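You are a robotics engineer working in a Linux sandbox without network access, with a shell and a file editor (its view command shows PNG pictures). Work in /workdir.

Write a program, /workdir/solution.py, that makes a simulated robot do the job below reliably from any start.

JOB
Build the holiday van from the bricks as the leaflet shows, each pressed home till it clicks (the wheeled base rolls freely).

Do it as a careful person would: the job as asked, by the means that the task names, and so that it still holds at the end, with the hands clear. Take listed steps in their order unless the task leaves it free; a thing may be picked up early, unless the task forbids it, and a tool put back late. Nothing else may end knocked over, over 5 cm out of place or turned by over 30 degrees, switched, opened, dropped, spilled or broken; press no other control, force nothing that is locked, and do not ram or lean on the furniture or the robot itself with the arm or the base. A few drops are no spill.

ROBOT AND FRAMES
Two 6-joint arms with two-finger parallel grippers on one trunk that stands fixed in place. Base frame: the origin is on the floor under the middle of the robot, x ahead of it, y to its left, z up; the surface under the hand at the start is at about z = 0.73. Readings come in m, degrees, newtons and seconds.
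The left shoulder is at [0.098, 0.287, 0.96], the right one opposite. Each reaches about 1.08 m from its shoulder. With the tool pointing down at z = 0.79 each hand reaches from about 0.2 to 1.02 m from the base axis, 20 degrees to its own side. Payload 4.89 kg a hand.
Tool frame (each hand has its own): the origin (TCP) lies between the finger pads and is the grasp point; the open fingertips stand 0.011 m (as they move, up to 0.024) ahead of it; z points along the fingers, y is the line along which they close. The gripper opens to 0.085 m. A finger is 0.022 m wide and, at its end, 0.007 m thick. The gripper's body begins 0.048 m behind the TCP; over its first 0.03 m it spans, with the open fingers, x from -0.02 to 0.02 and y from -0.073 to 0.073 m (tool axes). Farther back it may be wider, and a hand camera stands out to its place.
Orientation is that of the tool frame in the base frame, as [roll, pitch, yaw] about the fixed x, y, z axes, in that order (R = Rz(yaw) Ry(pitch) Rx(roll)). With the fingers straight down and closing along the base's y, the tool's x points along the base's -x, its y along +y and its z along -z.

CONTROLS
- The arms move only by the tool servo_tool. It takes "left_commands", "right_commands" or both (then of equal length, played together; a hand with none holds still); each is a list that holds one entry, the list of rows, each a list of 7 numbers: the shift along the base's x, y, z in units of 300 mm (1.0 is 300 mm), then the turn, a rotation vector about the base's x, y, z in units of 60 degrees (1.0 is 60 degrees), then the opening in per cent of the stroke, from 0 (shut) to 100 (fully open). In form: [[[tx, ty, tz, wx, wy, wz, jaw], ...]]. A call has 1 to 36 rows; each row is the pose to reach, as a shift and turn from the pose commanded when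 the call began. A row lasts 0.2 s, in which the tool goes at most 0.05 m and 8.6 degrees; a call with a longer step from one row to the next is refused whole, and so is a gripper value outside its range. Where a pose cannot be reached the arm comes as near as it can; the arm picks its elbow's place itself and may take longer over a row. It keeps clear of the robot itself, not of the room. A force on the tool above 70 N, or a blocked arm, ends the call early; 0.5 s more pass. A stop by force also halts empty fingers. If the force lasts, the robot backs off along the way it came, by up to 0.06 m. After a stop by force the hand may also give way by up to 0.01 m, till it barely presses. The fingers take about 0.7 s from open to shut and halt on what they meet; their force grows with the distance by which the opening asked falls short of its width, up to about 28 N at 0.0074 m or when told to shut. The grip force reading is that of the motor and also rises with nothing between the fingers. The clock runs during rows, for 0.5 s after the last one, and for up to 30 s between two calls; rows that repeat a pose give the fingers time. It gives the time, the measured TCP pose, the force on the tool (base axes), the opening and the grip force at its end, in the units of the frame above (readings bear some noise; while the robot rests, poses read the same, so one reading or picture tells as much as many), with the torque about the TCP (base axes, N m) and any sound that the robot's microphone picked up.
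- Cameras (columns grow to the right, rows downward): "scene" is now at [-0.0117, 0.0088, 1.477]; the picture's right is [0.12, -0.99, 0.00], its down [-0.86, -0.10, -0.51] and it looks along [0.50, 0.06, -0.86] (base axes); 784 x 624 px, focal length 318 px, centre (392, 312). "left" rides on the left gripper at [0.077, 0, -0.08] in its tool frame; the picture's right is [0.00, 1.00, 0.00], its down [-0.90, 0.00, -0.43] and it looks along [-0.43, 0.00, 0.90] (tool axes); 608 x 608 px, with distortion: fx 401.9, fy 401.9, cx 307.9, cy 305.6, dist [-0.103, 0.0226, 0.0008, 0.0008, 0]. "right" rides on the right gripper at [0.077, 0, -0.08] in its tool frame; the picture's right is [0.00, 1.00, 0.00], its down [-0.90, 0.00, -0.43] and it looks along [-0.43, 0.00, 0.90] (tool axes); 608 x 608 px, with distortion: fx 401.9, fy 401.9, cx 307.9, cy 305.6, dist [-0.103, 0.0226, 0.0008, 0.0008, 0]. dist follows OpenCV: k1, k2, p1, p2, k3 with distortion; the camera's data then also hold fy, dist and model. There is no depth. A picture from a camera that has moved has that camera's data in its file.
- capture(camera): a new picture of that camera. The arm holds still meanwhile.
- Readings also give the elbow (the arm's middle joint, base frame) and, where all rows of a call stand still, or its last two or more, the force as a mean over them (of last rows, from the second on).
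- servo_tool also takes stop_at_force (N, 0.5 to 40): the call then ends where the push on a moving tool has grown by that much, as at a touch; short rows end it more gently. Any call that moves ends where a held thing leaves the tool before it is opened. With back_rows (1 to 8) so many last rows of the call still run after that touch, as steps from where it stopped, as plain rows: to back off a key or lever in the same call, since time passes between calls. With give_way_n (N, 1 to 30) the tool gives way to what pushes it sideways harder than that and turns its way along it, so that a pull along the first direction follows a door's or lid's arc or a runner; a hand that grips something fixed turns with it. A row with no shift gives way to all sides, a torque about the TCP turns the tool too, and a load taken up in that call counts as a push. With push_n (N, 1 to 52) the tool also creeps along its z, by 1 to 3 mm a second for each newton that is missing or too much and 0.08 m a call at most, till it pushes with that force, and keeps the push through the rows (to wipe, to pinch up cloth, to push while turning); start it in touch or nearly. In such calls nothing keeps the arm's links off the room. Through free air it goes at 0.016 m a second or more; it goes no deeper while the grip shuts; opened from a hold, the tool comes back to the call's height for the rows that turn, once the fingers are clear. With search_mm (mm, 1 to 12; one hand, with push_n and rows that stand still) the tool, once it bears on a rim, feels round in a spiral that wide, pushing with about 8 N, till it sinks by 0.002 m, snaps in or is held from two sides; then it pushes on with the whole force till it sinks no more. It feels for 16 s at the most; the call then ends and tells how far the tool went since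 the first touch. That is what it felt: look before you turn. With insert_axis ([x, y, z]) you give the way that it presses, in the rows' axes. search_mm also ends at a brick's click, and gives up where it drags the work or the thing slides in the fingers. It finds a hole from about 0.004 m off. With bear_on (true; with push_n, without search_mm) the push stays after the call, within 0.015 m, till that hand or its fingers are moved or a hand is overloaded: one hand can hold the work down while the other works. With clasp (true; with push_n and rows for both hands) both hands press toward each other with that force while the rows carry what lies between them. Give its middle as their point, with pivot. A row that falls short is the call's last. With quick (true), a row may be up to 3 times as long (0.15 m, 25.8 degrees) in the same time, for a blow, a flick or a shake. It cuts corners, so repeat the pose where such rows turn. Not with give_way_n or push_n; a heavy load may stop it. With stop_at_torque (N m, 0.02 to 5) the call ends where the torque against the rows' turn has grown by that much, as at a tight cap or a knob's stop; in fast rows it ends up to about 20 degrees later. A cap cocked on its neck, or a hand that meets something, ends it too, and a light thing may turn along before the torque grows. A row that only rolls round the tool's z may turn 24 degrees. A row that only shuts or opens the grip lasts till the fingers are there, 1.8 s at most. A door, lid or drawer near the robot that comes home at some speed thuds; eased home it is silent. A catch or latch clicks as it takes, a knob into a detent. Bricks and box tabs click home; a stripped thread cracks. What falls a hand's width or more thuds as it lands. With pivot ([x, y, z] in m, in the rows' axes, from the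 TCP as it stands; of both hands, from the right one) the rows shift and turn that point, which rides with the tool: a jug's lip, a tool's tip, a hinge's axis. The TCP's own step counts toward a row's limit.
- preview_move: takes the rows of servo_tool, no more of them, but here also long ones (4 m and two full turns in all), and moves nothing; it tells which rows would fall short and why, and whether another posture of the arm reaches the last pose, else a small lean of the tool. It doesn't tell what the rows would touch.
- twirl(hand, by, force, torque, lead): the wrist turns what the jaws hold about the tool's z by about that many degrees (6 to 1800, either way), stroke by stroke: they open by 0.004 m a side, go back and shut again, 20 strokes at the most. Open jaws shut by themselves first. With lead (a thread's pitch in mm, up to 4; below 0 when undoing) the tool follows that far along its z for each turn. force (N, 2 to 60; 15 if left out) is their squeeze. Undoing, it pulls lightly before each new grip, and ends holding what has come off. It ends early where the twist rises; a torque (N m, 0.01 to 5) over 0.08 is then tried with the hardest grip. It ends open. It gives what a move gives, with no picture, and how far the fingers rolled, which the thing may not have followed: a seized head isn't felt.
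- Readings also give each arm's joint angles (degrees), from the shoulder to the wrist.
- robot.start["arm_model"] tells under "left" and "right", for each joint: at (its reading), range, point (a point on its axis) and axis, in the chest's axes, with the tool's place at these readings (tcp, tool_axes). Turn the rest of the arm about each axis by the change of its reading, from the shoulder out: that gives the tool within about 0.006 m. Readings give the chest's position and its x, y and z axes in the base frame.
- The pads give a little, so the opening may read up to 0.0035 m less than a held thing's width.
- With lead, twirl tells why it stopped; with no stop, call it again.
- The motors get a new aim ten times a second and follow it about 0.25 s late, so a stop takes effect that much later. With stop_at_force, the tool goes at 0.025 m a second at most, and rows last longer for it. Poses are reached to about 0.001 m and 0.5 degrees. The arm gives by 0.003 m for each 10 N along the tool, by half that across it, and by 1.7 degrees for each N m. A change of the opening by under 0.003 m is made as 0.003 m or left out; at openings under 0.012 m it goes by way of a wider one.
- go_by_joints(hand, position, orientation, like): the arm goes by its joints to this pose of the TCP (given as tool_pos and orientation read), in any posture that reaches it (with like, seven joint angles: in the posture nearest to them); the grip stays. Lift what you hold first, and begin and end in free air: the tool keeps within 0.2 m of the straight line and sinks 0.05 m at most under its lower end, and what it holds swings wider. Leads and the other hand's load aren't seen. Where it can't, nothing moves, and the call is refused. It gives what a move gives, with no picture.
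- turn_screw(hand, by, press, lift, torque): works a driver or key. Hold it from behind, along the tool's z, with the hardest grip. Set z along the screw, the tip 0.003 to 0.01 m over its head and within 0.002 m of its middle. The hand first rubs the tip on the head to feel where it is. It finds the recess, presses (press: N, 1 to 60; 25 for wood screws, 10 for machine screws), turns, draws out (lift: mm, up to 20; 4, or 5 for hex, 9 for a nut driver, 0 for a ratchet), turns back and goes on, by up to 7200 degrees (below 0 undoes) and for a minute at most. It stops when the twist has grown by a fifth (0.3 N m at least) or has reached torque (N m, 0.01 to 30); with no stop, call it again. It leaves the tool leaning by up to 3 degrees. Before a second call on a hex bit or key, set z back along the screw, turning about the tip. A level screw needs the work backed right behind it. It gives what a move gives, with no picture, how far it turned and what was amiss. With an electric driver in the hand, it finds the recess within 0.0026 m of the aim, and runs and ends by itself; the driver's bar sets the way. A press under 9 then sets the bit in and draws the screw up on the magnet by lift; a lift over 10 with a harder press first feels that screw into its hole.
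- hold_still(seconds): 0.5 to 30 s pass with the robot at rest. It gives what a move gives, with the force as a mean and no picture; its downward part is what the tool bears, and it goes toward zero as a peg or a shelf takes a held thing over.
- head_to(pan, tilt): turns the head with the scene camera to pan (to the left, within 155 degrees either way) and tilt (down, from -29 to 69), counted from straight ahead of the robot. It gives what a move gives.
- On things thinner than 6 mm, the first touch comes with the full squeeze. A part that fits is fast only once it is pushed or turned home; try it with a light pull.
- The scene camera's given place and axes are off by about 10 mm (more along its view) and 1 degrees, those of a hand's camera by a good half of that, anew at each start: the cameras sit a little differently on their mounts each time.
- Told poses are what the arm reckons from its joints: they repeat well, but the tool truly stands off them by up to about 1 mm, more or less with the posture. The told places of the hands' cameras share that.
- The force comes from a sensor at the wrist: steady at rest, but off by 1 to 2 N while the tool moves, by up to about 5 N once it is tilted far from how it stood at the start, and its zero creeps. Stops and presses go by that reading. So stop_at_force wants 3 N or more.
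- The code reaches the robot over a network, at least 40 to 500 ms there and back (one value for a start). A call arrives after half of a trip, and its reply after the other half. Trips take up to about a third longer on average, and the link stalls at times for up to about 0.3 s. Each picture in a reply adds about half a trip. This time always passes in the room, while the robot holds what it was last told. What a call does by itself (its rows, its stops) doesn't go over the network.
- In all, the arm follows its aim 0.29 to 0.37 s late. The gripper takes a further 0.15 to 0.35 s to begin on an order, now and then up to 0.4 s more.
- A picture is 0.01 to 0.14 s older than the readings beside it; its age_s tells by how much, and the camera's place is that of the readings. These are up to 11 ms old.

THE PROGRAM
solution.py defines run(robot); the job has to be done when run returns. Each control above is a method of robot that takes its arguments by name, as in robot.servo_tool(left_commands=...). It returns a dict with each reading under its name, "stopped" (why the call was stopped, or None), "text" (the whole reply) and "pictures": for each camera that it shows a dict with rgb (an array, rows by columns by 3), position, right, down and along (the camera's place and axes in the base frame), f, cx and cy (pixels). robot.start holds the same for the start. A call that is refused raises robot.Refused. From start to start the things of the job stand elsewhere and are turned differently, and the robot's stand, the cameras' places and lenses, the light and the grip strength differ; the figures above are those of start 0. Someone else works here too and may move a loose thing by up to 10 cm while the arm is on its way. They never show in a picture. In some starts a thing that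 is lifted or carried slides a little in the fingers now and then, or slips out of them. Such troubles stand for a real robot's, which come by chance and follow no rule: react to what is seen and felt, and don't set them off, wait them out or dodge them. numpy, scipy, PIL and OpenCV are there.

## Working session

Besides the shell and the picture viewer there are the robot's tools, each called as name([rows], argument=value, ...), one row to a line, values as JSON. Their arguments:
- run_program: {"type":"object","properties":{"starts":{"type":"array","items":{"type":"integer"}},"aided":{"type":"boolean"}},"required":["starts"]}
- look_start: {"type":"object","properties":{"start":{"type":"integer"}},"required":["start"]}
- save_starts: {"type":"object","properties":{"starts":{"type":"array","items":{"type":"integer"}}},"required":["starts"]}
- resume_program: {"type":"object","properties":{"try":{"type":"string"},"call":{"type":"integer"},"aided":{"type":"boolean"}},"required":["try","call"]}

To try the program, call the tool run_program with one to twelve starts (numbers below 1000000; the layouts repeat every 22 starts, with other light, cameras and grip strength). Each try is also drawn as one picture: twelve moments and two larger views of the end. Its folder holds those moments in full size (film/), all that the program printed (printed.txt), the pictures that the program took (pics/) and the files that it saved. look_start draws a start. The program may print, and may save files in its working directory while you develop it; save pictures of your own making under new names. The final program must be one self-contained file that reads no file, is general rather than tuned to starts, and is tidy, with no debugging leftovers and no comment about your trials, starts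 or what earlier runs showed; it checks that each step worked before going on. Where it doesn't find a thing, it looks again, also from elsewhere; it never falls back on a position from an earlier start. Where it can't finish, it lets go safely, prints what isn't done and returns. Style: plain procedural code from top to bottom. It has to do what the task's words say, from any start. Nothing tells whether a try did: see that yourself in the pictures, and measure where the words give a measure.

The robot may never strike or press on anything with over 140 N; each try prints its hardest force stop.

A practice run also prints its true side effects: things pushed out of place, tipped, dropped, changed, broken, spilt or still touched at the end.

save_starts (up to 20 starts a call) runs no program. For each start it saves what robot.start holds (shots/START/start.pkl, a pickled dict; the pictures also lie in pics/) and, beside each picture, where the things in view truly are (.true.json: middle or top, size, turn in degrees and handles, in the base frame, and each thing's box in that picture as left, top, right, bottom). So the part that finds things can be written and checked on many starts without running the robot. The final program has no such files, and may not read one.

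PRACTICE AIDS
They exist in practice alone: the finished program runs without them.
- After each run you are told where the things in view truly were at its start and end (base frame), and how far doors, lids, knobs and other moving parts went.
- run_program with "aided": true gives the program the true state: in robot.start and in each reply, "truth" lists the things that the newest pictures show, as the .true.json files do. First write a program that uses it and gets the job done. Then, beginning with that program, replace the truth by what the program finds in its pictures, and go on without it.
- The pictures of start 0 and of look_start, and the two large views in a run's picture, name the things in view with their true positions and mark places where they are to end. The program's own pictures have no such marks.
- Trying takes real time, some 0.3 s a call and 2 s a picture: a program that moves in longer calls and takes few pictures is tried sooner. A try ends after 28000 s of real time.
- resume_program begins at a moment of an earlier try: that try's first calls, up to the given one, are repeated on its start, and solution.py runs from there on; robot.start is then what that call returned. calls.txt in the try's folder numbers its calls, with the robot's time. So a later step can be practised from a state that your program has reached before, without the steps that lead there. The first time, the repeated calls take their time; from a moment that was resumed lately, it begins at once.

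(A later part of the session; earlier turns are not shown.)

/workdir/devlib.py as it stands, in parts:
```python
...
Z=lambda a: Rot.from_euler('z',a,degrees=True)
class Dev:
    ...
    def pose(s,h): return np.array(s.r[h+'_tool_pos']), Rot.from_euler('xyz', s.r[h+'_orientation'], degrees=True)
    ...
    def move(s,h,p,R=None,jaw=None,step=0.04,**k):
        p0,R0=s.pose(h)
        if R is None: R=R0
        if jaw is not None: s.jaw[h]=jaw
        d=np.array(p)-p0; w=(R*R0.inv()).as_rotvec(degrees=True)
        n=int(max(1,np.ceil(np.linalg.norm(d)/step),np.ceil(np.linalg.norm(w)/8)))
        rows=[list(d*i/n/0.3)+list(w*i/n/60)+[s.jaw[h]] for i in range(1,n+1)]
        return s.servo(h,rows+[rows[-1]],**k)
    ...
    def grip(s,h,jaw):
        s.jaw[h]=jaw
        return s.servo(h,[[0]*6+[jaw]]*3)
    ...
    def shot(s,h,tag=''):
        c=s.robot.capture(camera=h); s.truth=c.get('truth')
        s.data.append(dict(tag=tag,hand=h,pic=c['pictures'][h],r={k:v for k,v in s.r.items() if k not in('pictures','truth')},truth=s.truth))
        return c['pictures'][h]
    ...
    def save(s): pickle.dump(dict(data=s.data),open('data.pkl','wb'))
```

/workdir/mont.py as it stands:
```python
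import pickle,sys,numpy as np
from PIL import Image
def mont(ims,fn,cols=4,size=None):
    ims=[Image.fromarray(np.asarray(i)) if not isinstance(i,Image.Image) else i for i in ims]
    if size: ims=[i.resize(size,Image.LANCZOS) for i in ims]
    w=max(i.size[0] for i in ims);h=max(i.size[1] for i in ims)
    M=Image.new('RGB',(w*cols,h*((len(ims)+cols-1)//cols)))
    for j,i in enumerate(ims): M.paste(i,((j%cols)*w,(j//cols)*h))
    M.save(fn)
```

run_program(starts=[0], aided=true)

```text
start 0: the program ran to its end; ended at 222 s after 141 calls; force stops 0; side effects: none; picture: runs/008_start0/film.png
truly, at the start (base frame, m): dark grey wheeled base middle [0.509, 0.111, 0.76], turned -92.0 degrees; blue two-by-four brick middle [0.324, 0.065, 0.754], turned -156.0 degrees; blue two-by-four brick middle [0.417, 0.311, 0.754], turned -177.0 degrees; blue two-by-four brick middle [0.371, 0.44, 0.746], turned 178.0 degrees; blue two-by-four sloped brick middle [0.462, -0.316, 0.754], turned -3.0 degrees; blue two-by-four brick middle [0.487, 0.397, 0.754], turned -71.0 degrees; white one-by-four window frame middle [0.327, 0.269, 0.763], turned 53.0 degrees; white one-by-three window frame middle [0.286, 0.364, 0.763], turned -167.0 degrees; white one-by-three window frame middle [0.314, 0.13, 0.763], turned -3.0 degrees; blue two-by-four brick middle [0.398, -0.172, 0.754], turned 44.0 degrees; white three-by-four building plate middle [0.286, -0.025, 0.747], turned -85.0 degrees; white three-by-four building plate middle [0.481, -0.239, 0.747], turned 159.0 degrees; red two-by-two brick middle [0.312, -0.227, 0.754], turned 103.0 degrees; yellow two-by-two brick middle [0.438, 0.218, 0.754], turned 42.0 degrees; green round brick middle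 [0.309, -0.361, 0.754], turned 147.0 degrees; toy wheel middle [0.548, 0.061, 0.756], turned to -0.0 degrees (shut 0.0, open 360.0)
truly, at the end (base frame, m): dark grey wheeled base middle [0.523, 0.102, 0.76], turned -91.0 degrees; blue two-by-four brick middle [0.524, 0.153, 0.79], turned 179.0 degrees; blue two-by-four brick middle [0.523, 0.118, 0.786], turned 179.0 degrees; blue two-by-four brick middle [0.371, 0.44, 0.746], turned 178.0 degrees; blue two-by-four sloped brick middle [0.463, -0.316, 0.754], turned -3.0 degrees; blue two-by-four brick middle [0.525, 0.084, 0.79], turned 179.0 degrees; white one-by-four window frame middle [0.327, 0.269, 0.763], turned 53.0 degrees; white one-by-three window frame middle [0.286, 0.364, 0.763], turned -167.0 degrees; white one-by-three window frame middle [0.314, 0.13, 0.763], turned -3.0 degrees; blue two-by-four brick middle [0.399, -0.172, 0.754], turned 44.0 degrees; white three-by-four building plate middle [0.287, -0.025, 0.747], turned -85.0 degrees; white three-by-four building plate middle [0.481, -0.239, 0.747], turned 159.0 degrees; red two-by-two brick middle [0.312, -0.227, 0.754], turned 103.0 degrees; yellow two-by-two brick middle [0.438, 0.218, 0.754], turned 42.0 degrees; green round brick middle [0.31, -0.361, 0.754], turned 147.0 degrees; toy wheel middle [0.562, 0.052, 0.756], turned to 34.4 degrees (shut 0.0, open 360.0)
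truly, parts that move: toy wheel turns from 0 (shut) to 360 (open) degrees: -0 at the start, -10.1 to 77.8 on the way, 34.4 at the end; toy wheel turns from 0 (shut) to 360 (open) degrees: -9.7 at the start, -9.7 to -9.7 on the way, -9.7 at the end; toy wheel turns from 0 (shut) to 360 (open) degrees: 9.6 at the start, 9.6 to 9.6 on the way, 9.6 at the end; toy wheel turns from 0 (shut) to 360 (open) degrees: -10.1 at the start, -10.1 to -10.1 on the way, -10.1 at the end
 0.0, 88.9] F [-2.0, -0.4, 12.6] T [0.0, 0.47, 0.0] w 0.0636 27.7 [] None
down7 196.9 [0.5243, 0.0855, 0.7994] [-179.7, -0.1, 88.9] F [-3.2, -0.3, 15.0] T [0.16, 0.18, 0.0] w 0.0636 27.5 [] None
down8 198.2 [0.5243, 0.0858, 0.7993] [-179.8, -0.2, 88.9] F [-1.9, -0.2, 15.2] T [0.15, 0.19, 0.0] w 0.0636 27.0 [] None
down9 199.5 [0.5244, 0.085, 0.7993] [-179.9, -0.2, 88.9] F [-4.8, -0.2, 19.4] T [0.24, 0.02, 0.03] w 0.0636 28.2 [] None
down10 200.8 [0.5245, 0.0851, 0.7992] [180.0, -0.2, 88.9] F [-3.1, -0.1, 20.6] T [-0.05, 0.54, -0.01] w 0.0636 28.2 [] None
down11 202.1 [0.5246, 0.0851, 0.7992] [180.0, -0.1, 88.9] F [-3.8, -0.1, 20.7] T [0.24, 0.0, 0.05] w 0.0636 27.5 [] None
down12 203.4 [0.5247, 0.085, 0.7991] [179.9, -0.1, 88.9] F [-3.6, -0.2, 21.6] T [0.23, -0.22, 0.09] w 0.0636 28.0 [] None
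down13 204.8 [0.5249, 0.0848, 0.7993] [179.9, -0.1, 88.9] F [-6.5, 0.5, 29.3] T [-0.1, 0.63, -0.2] w 0.0636 27.5 [] None
down14 206.1 [0.525, 0.0844, 0.7993] [179.9, -0.1, 88.9] F [-5.5, -0.1, 27.7] T [0.19, -0.05, 0.06] w 0.0636 27.7 [] None
down15 207.4 [0.5251, 0.085, 0.7993] [179.9, 0.0, 88.9] F [-4.5, -0.1, 30.2] T [-0.01, 0.48, 0.1] w 0.0636 27.7 [] None
down16 208.8 [0.5251, 0.0844, 0.7992] [179.9, -0.1, 88.9] F [-2.9, -0.4, 31.4] T [0.16, 0.3, 0.1] w 0.0636 27.7 [] None
down17 210.0 [0.5251, 0.0848, 0.7992] [179.8, 0.0, 88.9] F [-2.5, -0.6, 33.6] T [0.3, 0.41, 0.09] w 0.0636 27.9 [] None
down18 211.3 [0.5251, 0.0839, 0.7991] [179.9, 0.0, 88.9] F [-4.1, -0.4, 37.2] T [0.13, 0.6, 0.1] w 0.0636 27.9 [] None
down19 212.6 [0.5254, 0.0846, 0.792] [179.7, -0.1, 89.0] F [-2.2, -0.1, 25.0] T [0.1, 0.21, 0.0] w 0.0636 27.7 [] None
relax 214.8 [0.5252, 0.0851, 0.792] [179.9, -0.1, 88.9] F [-0.8, -0.7, 22.2] T [0.23, 0.03, 0.07] w 0.0636 27.8 [] None
open 217.9 [0.5252, 0.0848, 0.7921] [-180.0, 0.0, 88.9] F [0.3, -0.6, 0.1] T [0.1, 0.05, -0.01] w 0.0853 0.0 [] None
[{'name': 'dark grey wheeled base', 'centre': [0.523, 0.102, 0.76], 'size': [0.128, 0.09, 0.036], 'yaw': -91.0, 'tilt': 0, 'foot_top_z': [0.742, 0.778]}] [{'name': 'blue two-by-four brick', 'centre': [0.524, 0.153, 0.79], 'size': [0.064, 0.032, 0.023], 'yaw': 179.0, 'tilt': 0, 'foot_top_z': [0.778, 0.802]}, {'name': 'blue two-by-four brick', 'centre': [0.523, 0.118, 0.786], 'size': [0.064, 0.032, 0.023], 'yaw': 179.0, 'tilt': 0, 'foot_top_z': [0.774, 0.797]}, {'name': 'blue two-by-four brick', 'centre': [0.525, 0.084, 0.79], 'size': [0.064, 0.032, 0.023], 'yaw': 179.0, 'tilt': 0, 'foot_top_z': [0.778, 0.802]}]
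```

```bash
cd /workdir; cut -c1-190 runs/008_start0/printed.txt | sed 's/ None$//; s/\[\]//' | head -76
```

```text
open 8.9 [0.41, 0.0604, 0.7756] [-180.0, -0.3, 179.8] F [0.7, -0.4, 0.0] T [0.06, 0.1, 0.01] w 0.0853 0.1 
touch 15.4 [0.4101, 0.0603, 0.7529] [-180.0, -0.3, 179.8] F [0.1, -0.7, 0.3] T [0.1, 0.01, 0.0] w 0.0853 0.2 ["stopped in row 24 (left hand): the force on the tool changed by as much as was 
  more 16.6 [0.4102, 0.0603, 0.7528] [-180.0, -0.2, 179.8] F [-1.0, 0.4, 5.4] T [0.09, -0.01, 0.0] w 0.0853 0.1 
open 20.3 [0.41, 0.06, 0.7729] [179.9, 0.3, -179.7] F [0.2, -0.5, -0.7] T [0.09, 0.03, -0.02] w 0.0643 0.0 
touch 25.1 [0.4102, 0.0602, 0.76] [180.0, 0.3, -179.7] F [0.2, -0.1, 0.3] T [0.03, 0.06, -0.01] w 0.0643 0.0 ["stopped in row 15 (left hand): the force on the tool changed by as much as was 
  more 26.4 [0.4102, 0.0601, 0.7599] [180.0, 0.2, -179.7] F [-0.8, 0.3, 5.1] T [0.05, 0.09, 0.0] w 0.0648 0.6 
open 30.1 [0.4095, 0.06, 0.7729] [-179.9, -0.1, 179.9] F [0.0, -0.7, -0.6] T [0.1, 0.0, -0.02] w 0.0472 0.1 
touch 34.3 [0.4097, 0.0599, 0.7634] [180.0, -0.1, 179.9] F [0.5, -0.3, 0.4] T [0.08, 0.03, 0.0] w 0.0472 0.0 ["stopped in row 13 (left hand): the force on the tool changed by as much as was 
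  more 35.6 [0.4097, 0.0598, 0.7634] [180.0, 0.0, 179.9] F [-0.8, 0.1, 5.0] T [0.12, 0.02, 0.02] w 0.0476 0.9 
open 39.2 [0.4103, 0.0599, 0.7726] [-179.9, -0.1, 179.9] F [0.4, -0.5, 0.0] T [0.09, 0.06, -0.02] w 0.0324 0.0 
touch 42.8 [0.4103, 0.0599, 0.7655] [180.0, -0.1, 179.9] F [0.2, -0.5, 0.8] T [0.08, 0.01, 0.0] w 0.0324 0.1 ["stopped in row 10 (left hand): the force on the tool changed by as much as was 
  more 44.2 [0.4103, 0.0598, 0.7654] [180.0, 0.0, 179.9] F [-0.8, 0.1, 5.7] T [0.1, 0.04, 0.03] w 0.0324 0.1 
open 47.9 [0.4095, 0.0608, 0.7726] [-179.9, -0.1, 179.9] F [0.4, -0.8, -0.2] T [0.12, 0.06, -0.02] w 0.0164 0.0 
touch 51.5 [0.4097, 0.0601, 0.7664] [180.0, -0.1, 179.9] F [0.3, -0.2, 0.4] T [0.04, 0.05, 0.0] w 0.0164 0.1 ["stopped in row 9 (left hand): the force on the tool changed by as much as was a
  more 52.9 [0.4097, 0.06, 0.7663] [180.0, 0.0, 179.9] F [-0.7, 0.2, 5.5] T [0.11, 0.04, 0.02] w 0.0164 0.0 
open 56.7 [0.4097, 0.06, 0.7732] [-179.9, -0.1, -179.6] F [0.5, -0.6, -0.6] T [0.09, 0.08, -0.01] w 0.0 19.9 
touch 60.3 [0.4099, 0.06, 0.7659] [-180.0, -0.1, -179.6] F [0.1, -0.5, 0.6] T [0.06, 0.0, 0.0] w 0.0 19.7 ["stopped in row 9 (left hand): the force on the tool changed by as much as was aske
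  more 61.7 [0.4099, 0.06, 0.7659] [-180.0, 0.0, -179.6] F [-1.1, 0.2, 5.7] T [0.1, 0.0, 0.0] w 0.0 17.7 
grip 73.7 [0.4168, 0.3111, 0.7634] [-179.8, -0.1, 93.0] F [0.2, -0.4, 0.3] T [0.06, 0.04, 0.01] w 0.0636 27.4 
lift 75.6 [0.4165, 0.311, 0.8498] [179.9, -0.1, 93.0] F [0.3, 0.2, -0.4] T [-0.02, 0.05, -0.02] w 0.0636 27.7 
near 83.5 [0.5098, 0.1267, 0.8024] [-179.8, -0.3, 88.4] F [0.4, -0.2, -0.1] T [0.04, 0.07, 0.0] w 0.0636 27.2 
down0 85.5 [0.5098, 0.1268, 0.8012] [-179.8, -0.3, 88.4] F [0.2, -0.1, 0.0] T [0.02, 0.02, 0.01] w 0.0636 27.9 
down1 86.8 [0.5097, 0.1267, 0.8001] [-179.8, -0.3, 88.3] F [0.5, -0.2, 0.6] T [0.04, 0.07, 0.01] w 0.0636 27.5 
down2 88.1 [0.5098, 0.1265, 0.7992] [-179.8, -0.3, 88.4] F [0.5, -0.1, 0.5] T [0.03, 0.06, 0.01] w 0.0636 28.0 
down3 89.4 [0.5099, 0.1264, 0.7989] [-179.8, -0.3, 88.4] F [0.4, 0.0, 2.4] T [0.02, 0.06, 0.01] w 0.0636 28.0 
down4 90.8 [0.5099, 0.1264, 0.7988] [-179.8, -0.3, 88.4] F [-0.3, -0.1, 5.5] T [0.04, 0.08, -0.01] w 0.0636 28.1 
down5 92.1 [0.5097, 0.1263, 0.7986] [-179.8, -0.3, 88.4] F [-0.6, -0.2, 8.0] T [0.06, 0.13, 0.03] w 0.0636 27.9 
down6 93.5 [0.5097, 0.1268, 0.7985] [-179.9, -0.3, 88.4] F [-1.5, -0.3, 10.5] T [0.06, 0.07, 0.01] w 0.0636 27.9 
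down7 94.9 [0.5097, 0.1265, 0.7985] [-179.9, -0.3, 88.4] F [-1.4, -0.5, 10.3] T [0.08, 0.12, 0.03] w 0.0636 27.6 
down8 96.3 [0.5097, 0.1261, 0.7984] [-179.9, -0.3, 88.4] F [-2.3, 0.0, 12.9] T [0.03, 0.12, 0.04] w 0.0636 27.1 
down9 97.7 [0.5097, 0.1265, 0.7983] [-179.9, -0.2, 88.4] F [-2.7, 0.1, 15.5] T [0.03, 0.14, 0.02] w 0.0636 27.9 
down10 98.9 [0.5097, 0.1262, 0.7981] [-179.9, -0.2, 88.4] F [-3.3, -0.2, 18.1] T [0.07, 0.17, 0.0] w 0.0636 28.1 
down11 100.2 [0.5098, 0.1268, 0.7961] [-179.9, -0.2, 88.4] F [-3.1, -0.3, 15.8] T [0.06, 0.1, 0.04] w 0.0636 27.9 
down12 101.5 [0.5098, 0.1265, 0.7959] [-179.9, -0.2, 88.3] F [-3.5, -0.6, 17.7] T [0.13, 0.15, 0.01] w 0.0636 27.2 
down13 102.8 [0.5099, 0.1261, 0.7953] [-179.9, -0.1, 88.4] F [0.6, -0.7, 13.6] T [-0.07, 0.24, 0.06] w 0.0636 27.8 ['heard: click']
relax 105.0 [0.5099, 0.1262, 0.795] [179.9, 0.0, 88.4] F [1.4, -0.7, 10.7] T [0.04, 0.05, 0.04] w 0.0636 27.5 
open 107.7 [0.5098, 0.1262, 0.7949] [-180.0, 0.0, 88.3] F [-0.2, -0.7, -0.6] T [0.12, 0.01, -0.01] w 0.0853 0.1 
[{'name': 'dark grey wheeled base', 'centre': [0.523, 0.111, 0.76], 'size': [0.128, 0.09, 0.036], 'yaw': -91.0, 'tilt': 0, 'foot_top_z': [0.742, 0.778]}] [{'name': 'blue two-by-four brick', 
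grip 118.9 [0.3242, 0.0645, 0.7633] [179.9, 0.3, 114.0] F [0.3, -0.1, 0.2] T [0.03, 0.05, -0.01] w 0.0636 27.7 
lift 120.9 [0.3239, 0.0653, 0.8502] [-179.9, -0.1, 114.0] F [0.8, -0.2, -0.2] T [0.04, 0.13, -0.02] w 0.0636 27.3 
near 128.6 [0.5245, 0.1565, 0.8127] [179.5, 1.1, 88.4] F [-5.1, 0.1, 26.1] T [-0.41, -0.03, -0.09] w 0.0636 28.1 
down0 130.6 [0.5246, 0.1564, 0.8125] [179.3, 1.1, 88.4] F [-6.9, 0.2, 28.0] T [-0.43, 0.01, -0.07] w 0.0636 27.3 
down1 132.0 [0.5243, 0.1577, 0.7996] [-179.9, 0.2, 88.6] F [0.6, -0.5, 0.0] T [0.1, 0.09, -0.01] w 0.0636 27.7 
down2 133.4 [0.5243, 0.1577, 0.7994] [-180.0, 0.2, 88.6] F [0.4, -0.5, 1.9] T [0.09, 0.05, -0.01] w 0.0636 28.0 
down3 134.7 [0.5243, 0.1577, 0.7992] [179.9, 0.2, 88.6] F [-0.1, -0.5, 4.4] T [0.12, 0.01, -0.01] w 0.0636 27.4 
down4 136.0 [0.5243, 0.1576, 0.7989] [179.9, 0.2, 88.6] F [-0.2, -0.4, 4.9] T [0.1, -0.02, -0.01] w 0.0636 27.8 
down5 137.3 [0.5243, 0.1574, 0.7989] [179.7, 0.3, 88.5] F [-1.2, -0.2, 8.1] T [0.06, -0.1, -0.01] w 0.0636 28.0 
down6 138.7 [0.5243, 0.1568, 0.7988] [179.6, 0.3, 88.5] F [-1.5, -0.2, 10.3] T [0.04, -0.11, -0.01] w 0.0636 28.1 
down7 140.0 [0.5243, 0.1572, 0.7988] [179.5, 0.3, 88.5] F [-2.1, -0.5, 12.9] T [0.07, -0.17, -0.01] w 0.0636 27.8 
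down8 141.2 [0.5243, 0.1573, 0.7987] [179.4, 0.4, 88.5] F [-2.7, -0.7, 15.1] T [0.09, -0.24, -0.02] w 0.0636 27.9 
down9 142.6 [0.5243, 0.1572, 0.7987] [179.3, 0.4, 88.5] F [-3.7, -0.7, 17.6] T [0.07, -0.28, -0.02] w 0.0636 28.0 
down10 143.8 [0.5243, 0.1565, 0.7986] [179.2, 0.4, 88.5] F [-5.2, -0.7, 20.8] T [0.06, -0.31, -0.02] w 0.0636 27.7 
down11 145.2 [0.5244, 0.1567, 0.7986] [179.2, 0.5, 88.5] F [-6.6, -0.4, 24.1] T [0.02, -0.39, -0.03] w 0.0636 28.0 
down12 146.5 [0.5244, 0.1567, 0.7986] [179.1, 0.5, 88.5] F [-6.4, -0.2, 23.7] T [-0.01, -0.41, -0.03] w 0.0636 28.0 
down13 147.9 [0.5245, 0.1569, 0.7985] [179.0, 0.5, 88.5] F [-5.0, -0.4, 24.3] T [0.0, -0.13, -0.05] w 0.0636 28.2 
down14 149.4 [0.5245, 0.1569, 0.7984] [179.0, 0.5, 88.5] F [-4.8, -0.2, 25.4] T [-0.03, -0.33, -0.05] w 0.0636 27.9 
down15 150.7 [0.5246, 0.1569, 0.7983] [178.9, 0.6, 88.5] F [-9.5, -0.3, 31.8] T [-0.03, -0.51, -0.04] w 0.0636 27.7 
down16 152.0 [0.5246, 0.1571, 0.7981] [178.8, 0.6, 88.4] F [-7.4, -0.2, 32.3] T [-0.06, -0.53, -0.05] w 0.0636 27.8 
down17 153.3 [0.5246, 0.1568, 0.798] [178.7, 0.6, 88.4] F [-8.5, -0.2, 33.6] T [-0.06, -0.61, -0.05] w 0.0636 27.2 
down18 154.7 [0.5247, 0.1564, 0.7979] [178.6, 0.6, 88.4] F [-6.0, 0.2, 36.5] T [-0.13, -0.45, -0.05] w 0.0636 28.0 
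down19 156.1 [0.5247, 0.1566, 0.7941] [179.2, 0.5, 88.5] F [0.3, -1.0, 17.7] T [0.07, 0.47, -0.01] w 0.0636 28.0 
relax 158.2 [0.5241, 0.1574, 0.7889] [180.0, 0.6, 88.5] F [-4.1, -0.6, 20.2] T [-0.04, 0.31, -0.04] w 0.0636 27.6 
open 160.8 [0.5239, 0.1575, 0.7888] [180.0, 0.5, 88.5] F [0.1, -0.8, 0.5] T [0.13, 0.01, 0.01] w 0.0853 0.1 
[{'name': 'dark grey wheeled base', 'centre': [0.523, 0.102, 0.76], 'size': [0.128, 0.09, 0.036], 'yaw': -91.0, 'tilt': 0, 'foot_top_z': [0.742, 0.778]}] [{'name': 'blue two-by-four brick', 
grip 173.7 [0.4863, 0.3969, 0.7633] [-179.6, 0.0, -161.3] F [0.2, -0.4, 0.5] T [0.09, 0.02, 0.0] w 0.0636 27.9 
lift 175.8 [0.4872, 0.3977, 0.8498] [179.9, 0.1, -160.7] F [0.4, -0.8, -0.6] T [0.14, 0.05, -0.02] w 0.0636 28.0 
near 185.2 [0.524, 0.0859, 0.8017] [179.8, -0.3, 88.9] F [0.0, -0.6, 0.3] T [0.11, 0.02, 0.01] w 0.0636 27.3 
down0 187.3 [0.5241, 0.0859, 0.8009] [179.8, -0.3, 88.9] F [0.2, -0.4, 0.2] T [0.07, 0.03, 0.01] w 0.0636 27.2 
down1 188.7 [0.5241, 0.086, 0.7997] [179.8, -0.3, 88.9] F [0.4, -0.2, 0.4] T [0.05, 0.06, 0.01] w 0.0636 27.5 
down2 190.0 [0.5242, 0.0859, 0.7996] [179.9, -0.2, 88.9] F [0.3, -0.1, 3.3] T [-0.01, 0.16, 0.01] w 0.0636 27.0 
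down3 191.4 [0.5242, 0.0857, 0.7996] [-180.0, -0.1, 88.9] F [-0.1, -0.1, 5.6] T [-0.01, 0.22, 0.01] w 0.0636 27.9 
down4 192.8 [0.5242, 0.0854, 0.7995] [-179.9, -0.1, 88.9] F [-0.8, -0.2, 7.9] T [-0.02, 0.28, 0.01] w 0.0636 27.5 
down5 194.3 [0.5242, 0.0858, 0.7995] [-179.8, 0.0, 88.9] F [-1.1, 0.0, 10.7] T [-0.07, 0.33, 0.0] w 0.0636 27.8 
down6 195.6 [0.5243, 0.0852, 0.7994] [-179.7, 0.0, 88.9] F [-2.0, -0.4, 12.6] T [0.0, 0.47, 0.0] w 0.0636 27.7 
down7 196.9 [0.5243, 0.0855, 0.7994] [-179.7, -0.1, 88.9] F [-3.2, -0.3, 15.0] T [0.16, 0.18, 0.0] w 0.0636 27.5 
down8 198.2 [0.5243, 0.0858, 0.7993] [-179.8, -0.2, 88.9] F [-1.9, -0.2, 15.2] T [0.15, 0.19, 0.0] w 0.0636 27.0 
```

```bash
cd /workdir; python3 - <<'E'
import pickle
from mont import *
d=pickle.load(open('runs/008_start0/data.pkl','rb'))['data']
for x in d:
    t=x['truth']; t=t['things'] if isinstance(t,dict) else t
    print(x['tag'],x['hand'],x['r']['time_s'],[(b['centre'],b['yaw']) for b in t if 'base' in b['name']])
L=[x['pic']['rgb'] for x in d if x['hand']=='left']
mont([L[3],L[5],L[6],L[7],L[8],L[9],L[10],L[11]],'pics/a.png',4,(400,400))
E
```

```text
finger left 8.9 [([0.509, 0.111, 0.76], -92.0)]
finger left 20.3 [([0.509, 0.111, 0.76], -92.0)]
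finger left 30.1 [([0.509, 0.111, 0.76], -92.0)]
finger left 39.2 [([0.509, 0.111, 0.76], -92.0)]
finger left 47.9 [([0.509, 0.111, 0.76], -92.0)]
finger left 56.7 [([0.509, 0.111, 0.76], -92.0)]
 scene 64.4 [([0.509, 0.111, 0.76], -92.0)]
pre left 70.6 [([0.509, 0.111, 0.76], -92.0)]
held left 75.6 [([0.509, 0.111, 0.76], -92.0)]
 scene 75.6 [([0.509, 0.111, 0.76], -92.0)]
over left 81.2 [([0.509, 0.111, 0.76], -92.0)]
near left 83.5 [([0.509, 0.111, 0.76], -92.0)]
pressed left 102.8 [([0.509, 0.111, 0.76], -91.0)]
after left 109.7 [([0.523, 0.111, 0.76], -91.0)]
 scene 109.7 [([0.523, 0.111, 0.76], -91.0)]
pre left 115.3 [([0.523, 0.111, 0.76], -91.0)]
held left 120.9 [([0.523, 0.111, 0.76], -91.0)]
 scene 120.9 [([0.523, 0.111, 0.76], -91.0)]
over left 126.4 [([0.523, 0.111, 0.76], -91.0)]
near left 128.6 [([0.523, 0.109, 0.76], -91.0)]
pressed left 156.1 [([0.523, 0.101, 0.773], -91.0)]
after left 162.6 [([0.523, 0.102, 0.76], -91.0)]
 scene 162.6 [([0.523, 0.102, 0.76], -91.0)]
pre left 170.1 [([0.523, 0.102, 0.76], -91.0)]
held left 175.8 [([0.523, 0.102, 0.76], -91.0)]
 scene 175.8 [([0.523, 0.102, 0.76], -91.0)]
over left 183.0 [([0.523, 0.102, 0.76], -91.0)]
near left 185.2 [([0.523, 0.102, 0.76], -91.0)]
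pressed left 212.6 [([0.523, 0.101, 0.76], -91.0)]
after left 219.8 [([0.523, 0.102, 0.76], -91.0)]
 scene 219.8 [([0.523, 0.102, 0.76], -91.0)]
```

View /workdir/pics/a.png

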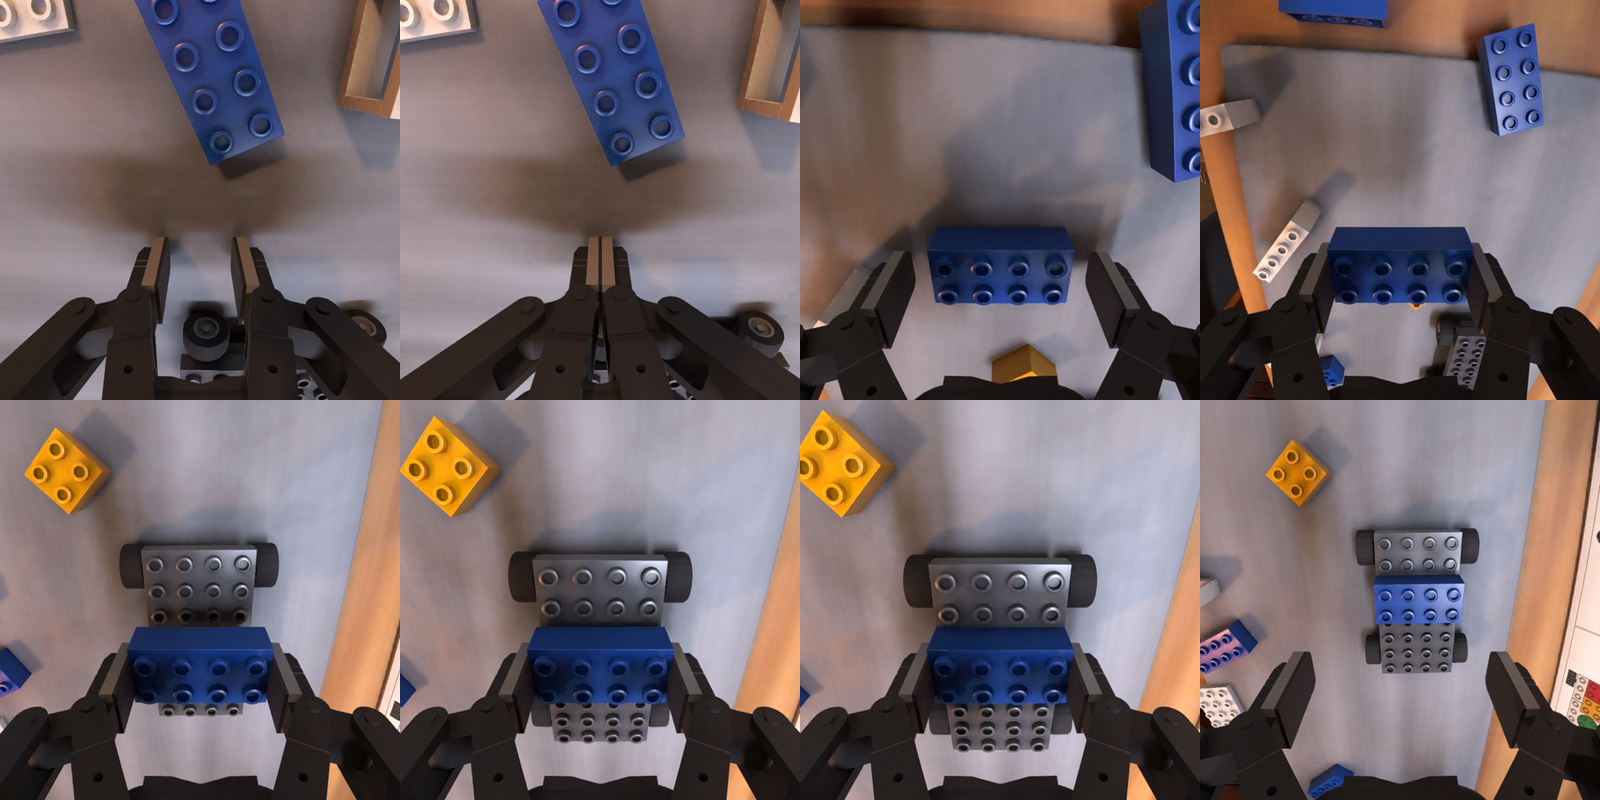

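```bash
cd /workdir
cat > solution.py <<'E'
import sys; sys.path.insert(0,'/workdir')
from devlib import *
def run(robot):
    d=Dev(robot)
    things=[t for t in d.things('') if any(k in t['name'] for k in ('brick','plate','frame','base')) and 'board' not in t['name']]
    base=[t for t in things if 'base' in t['name']][0]
    a=(base['yaw']+90+90)%180-90
    bc=np.array(base['centre'])-Z(a).apply([0.061,0.102,0])
    def mv(h,p,R):
        r=d.move(h,p,R)
        if r['stopped']: print(h,p,r['stopped'])
    park={'left':[0.45,0.36,1.1],'right':[0.45,-0.33,1.1]}
    for h in park: mv(h,park[h],D)
    d.shot('scene','scene')
    for h,sg in (('left',1),('right',-1)):
        for s in (0.31,0.1):
            p=bc+Z(a).apply([-0.07,sg*s,0]); p[2]=1.03
            mv(h,p,Z(a)*D); d.shot(h,'survey')
        B=np.array(base['centre'])+[0,0,0.015]
        for yaw,dz,tx,ty in ((0,0.08,0,0),(80,0.08,0,0),(-80,0.06,0,0),(0,0.08,0,-22),(0,0.08,22*sg,0)):
            R=Z(a)*Rot.from_euler('xy',[-tx,ty],degrees=True)*Z(yaw)*D
            mv(h,B-R.apply([0,0,dz]),R); d.shot(h,'base')
        mv(h,B+[0,0,0.08],Z(a)*D)
        for t in things:
            v=Z(-a).apply(np.array(t['centre'])-bc)
            if t is base or v[1]*sg<0: continue
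            yaw=(t['yaw']+(90 if t['size'][0]>0.05 else 0)+90)%180-90
            mv(h,np.array(t['centre'])+[0,0,0.09],Z(yaw)*D); d.shot(h,t)
        mv(h,d.pose(h)[0]+[0,0,0.15],D)
        mv(h,park[h],D)
    if abs(base['centre'][0]-0.668)<0.001 and base['yaw']>0:
        mv('left',[0.5,0.15,1.0],Z(90)*D)
        R=Rot.from_euler('x',55,degrees=True)*Z(90)*D
        mv('right',[0.5,-0.05,1.08],R)
        for yaw in (90,0):
            mv('left',[0.5,0.15,1.0],Z(yaw)*D)
            for j in (100,75,38,19):
                d.grip('left',j); d.shot('right','gripper')
                if yaw==0: break
    d.save()
E
```

```text
(no output)
```

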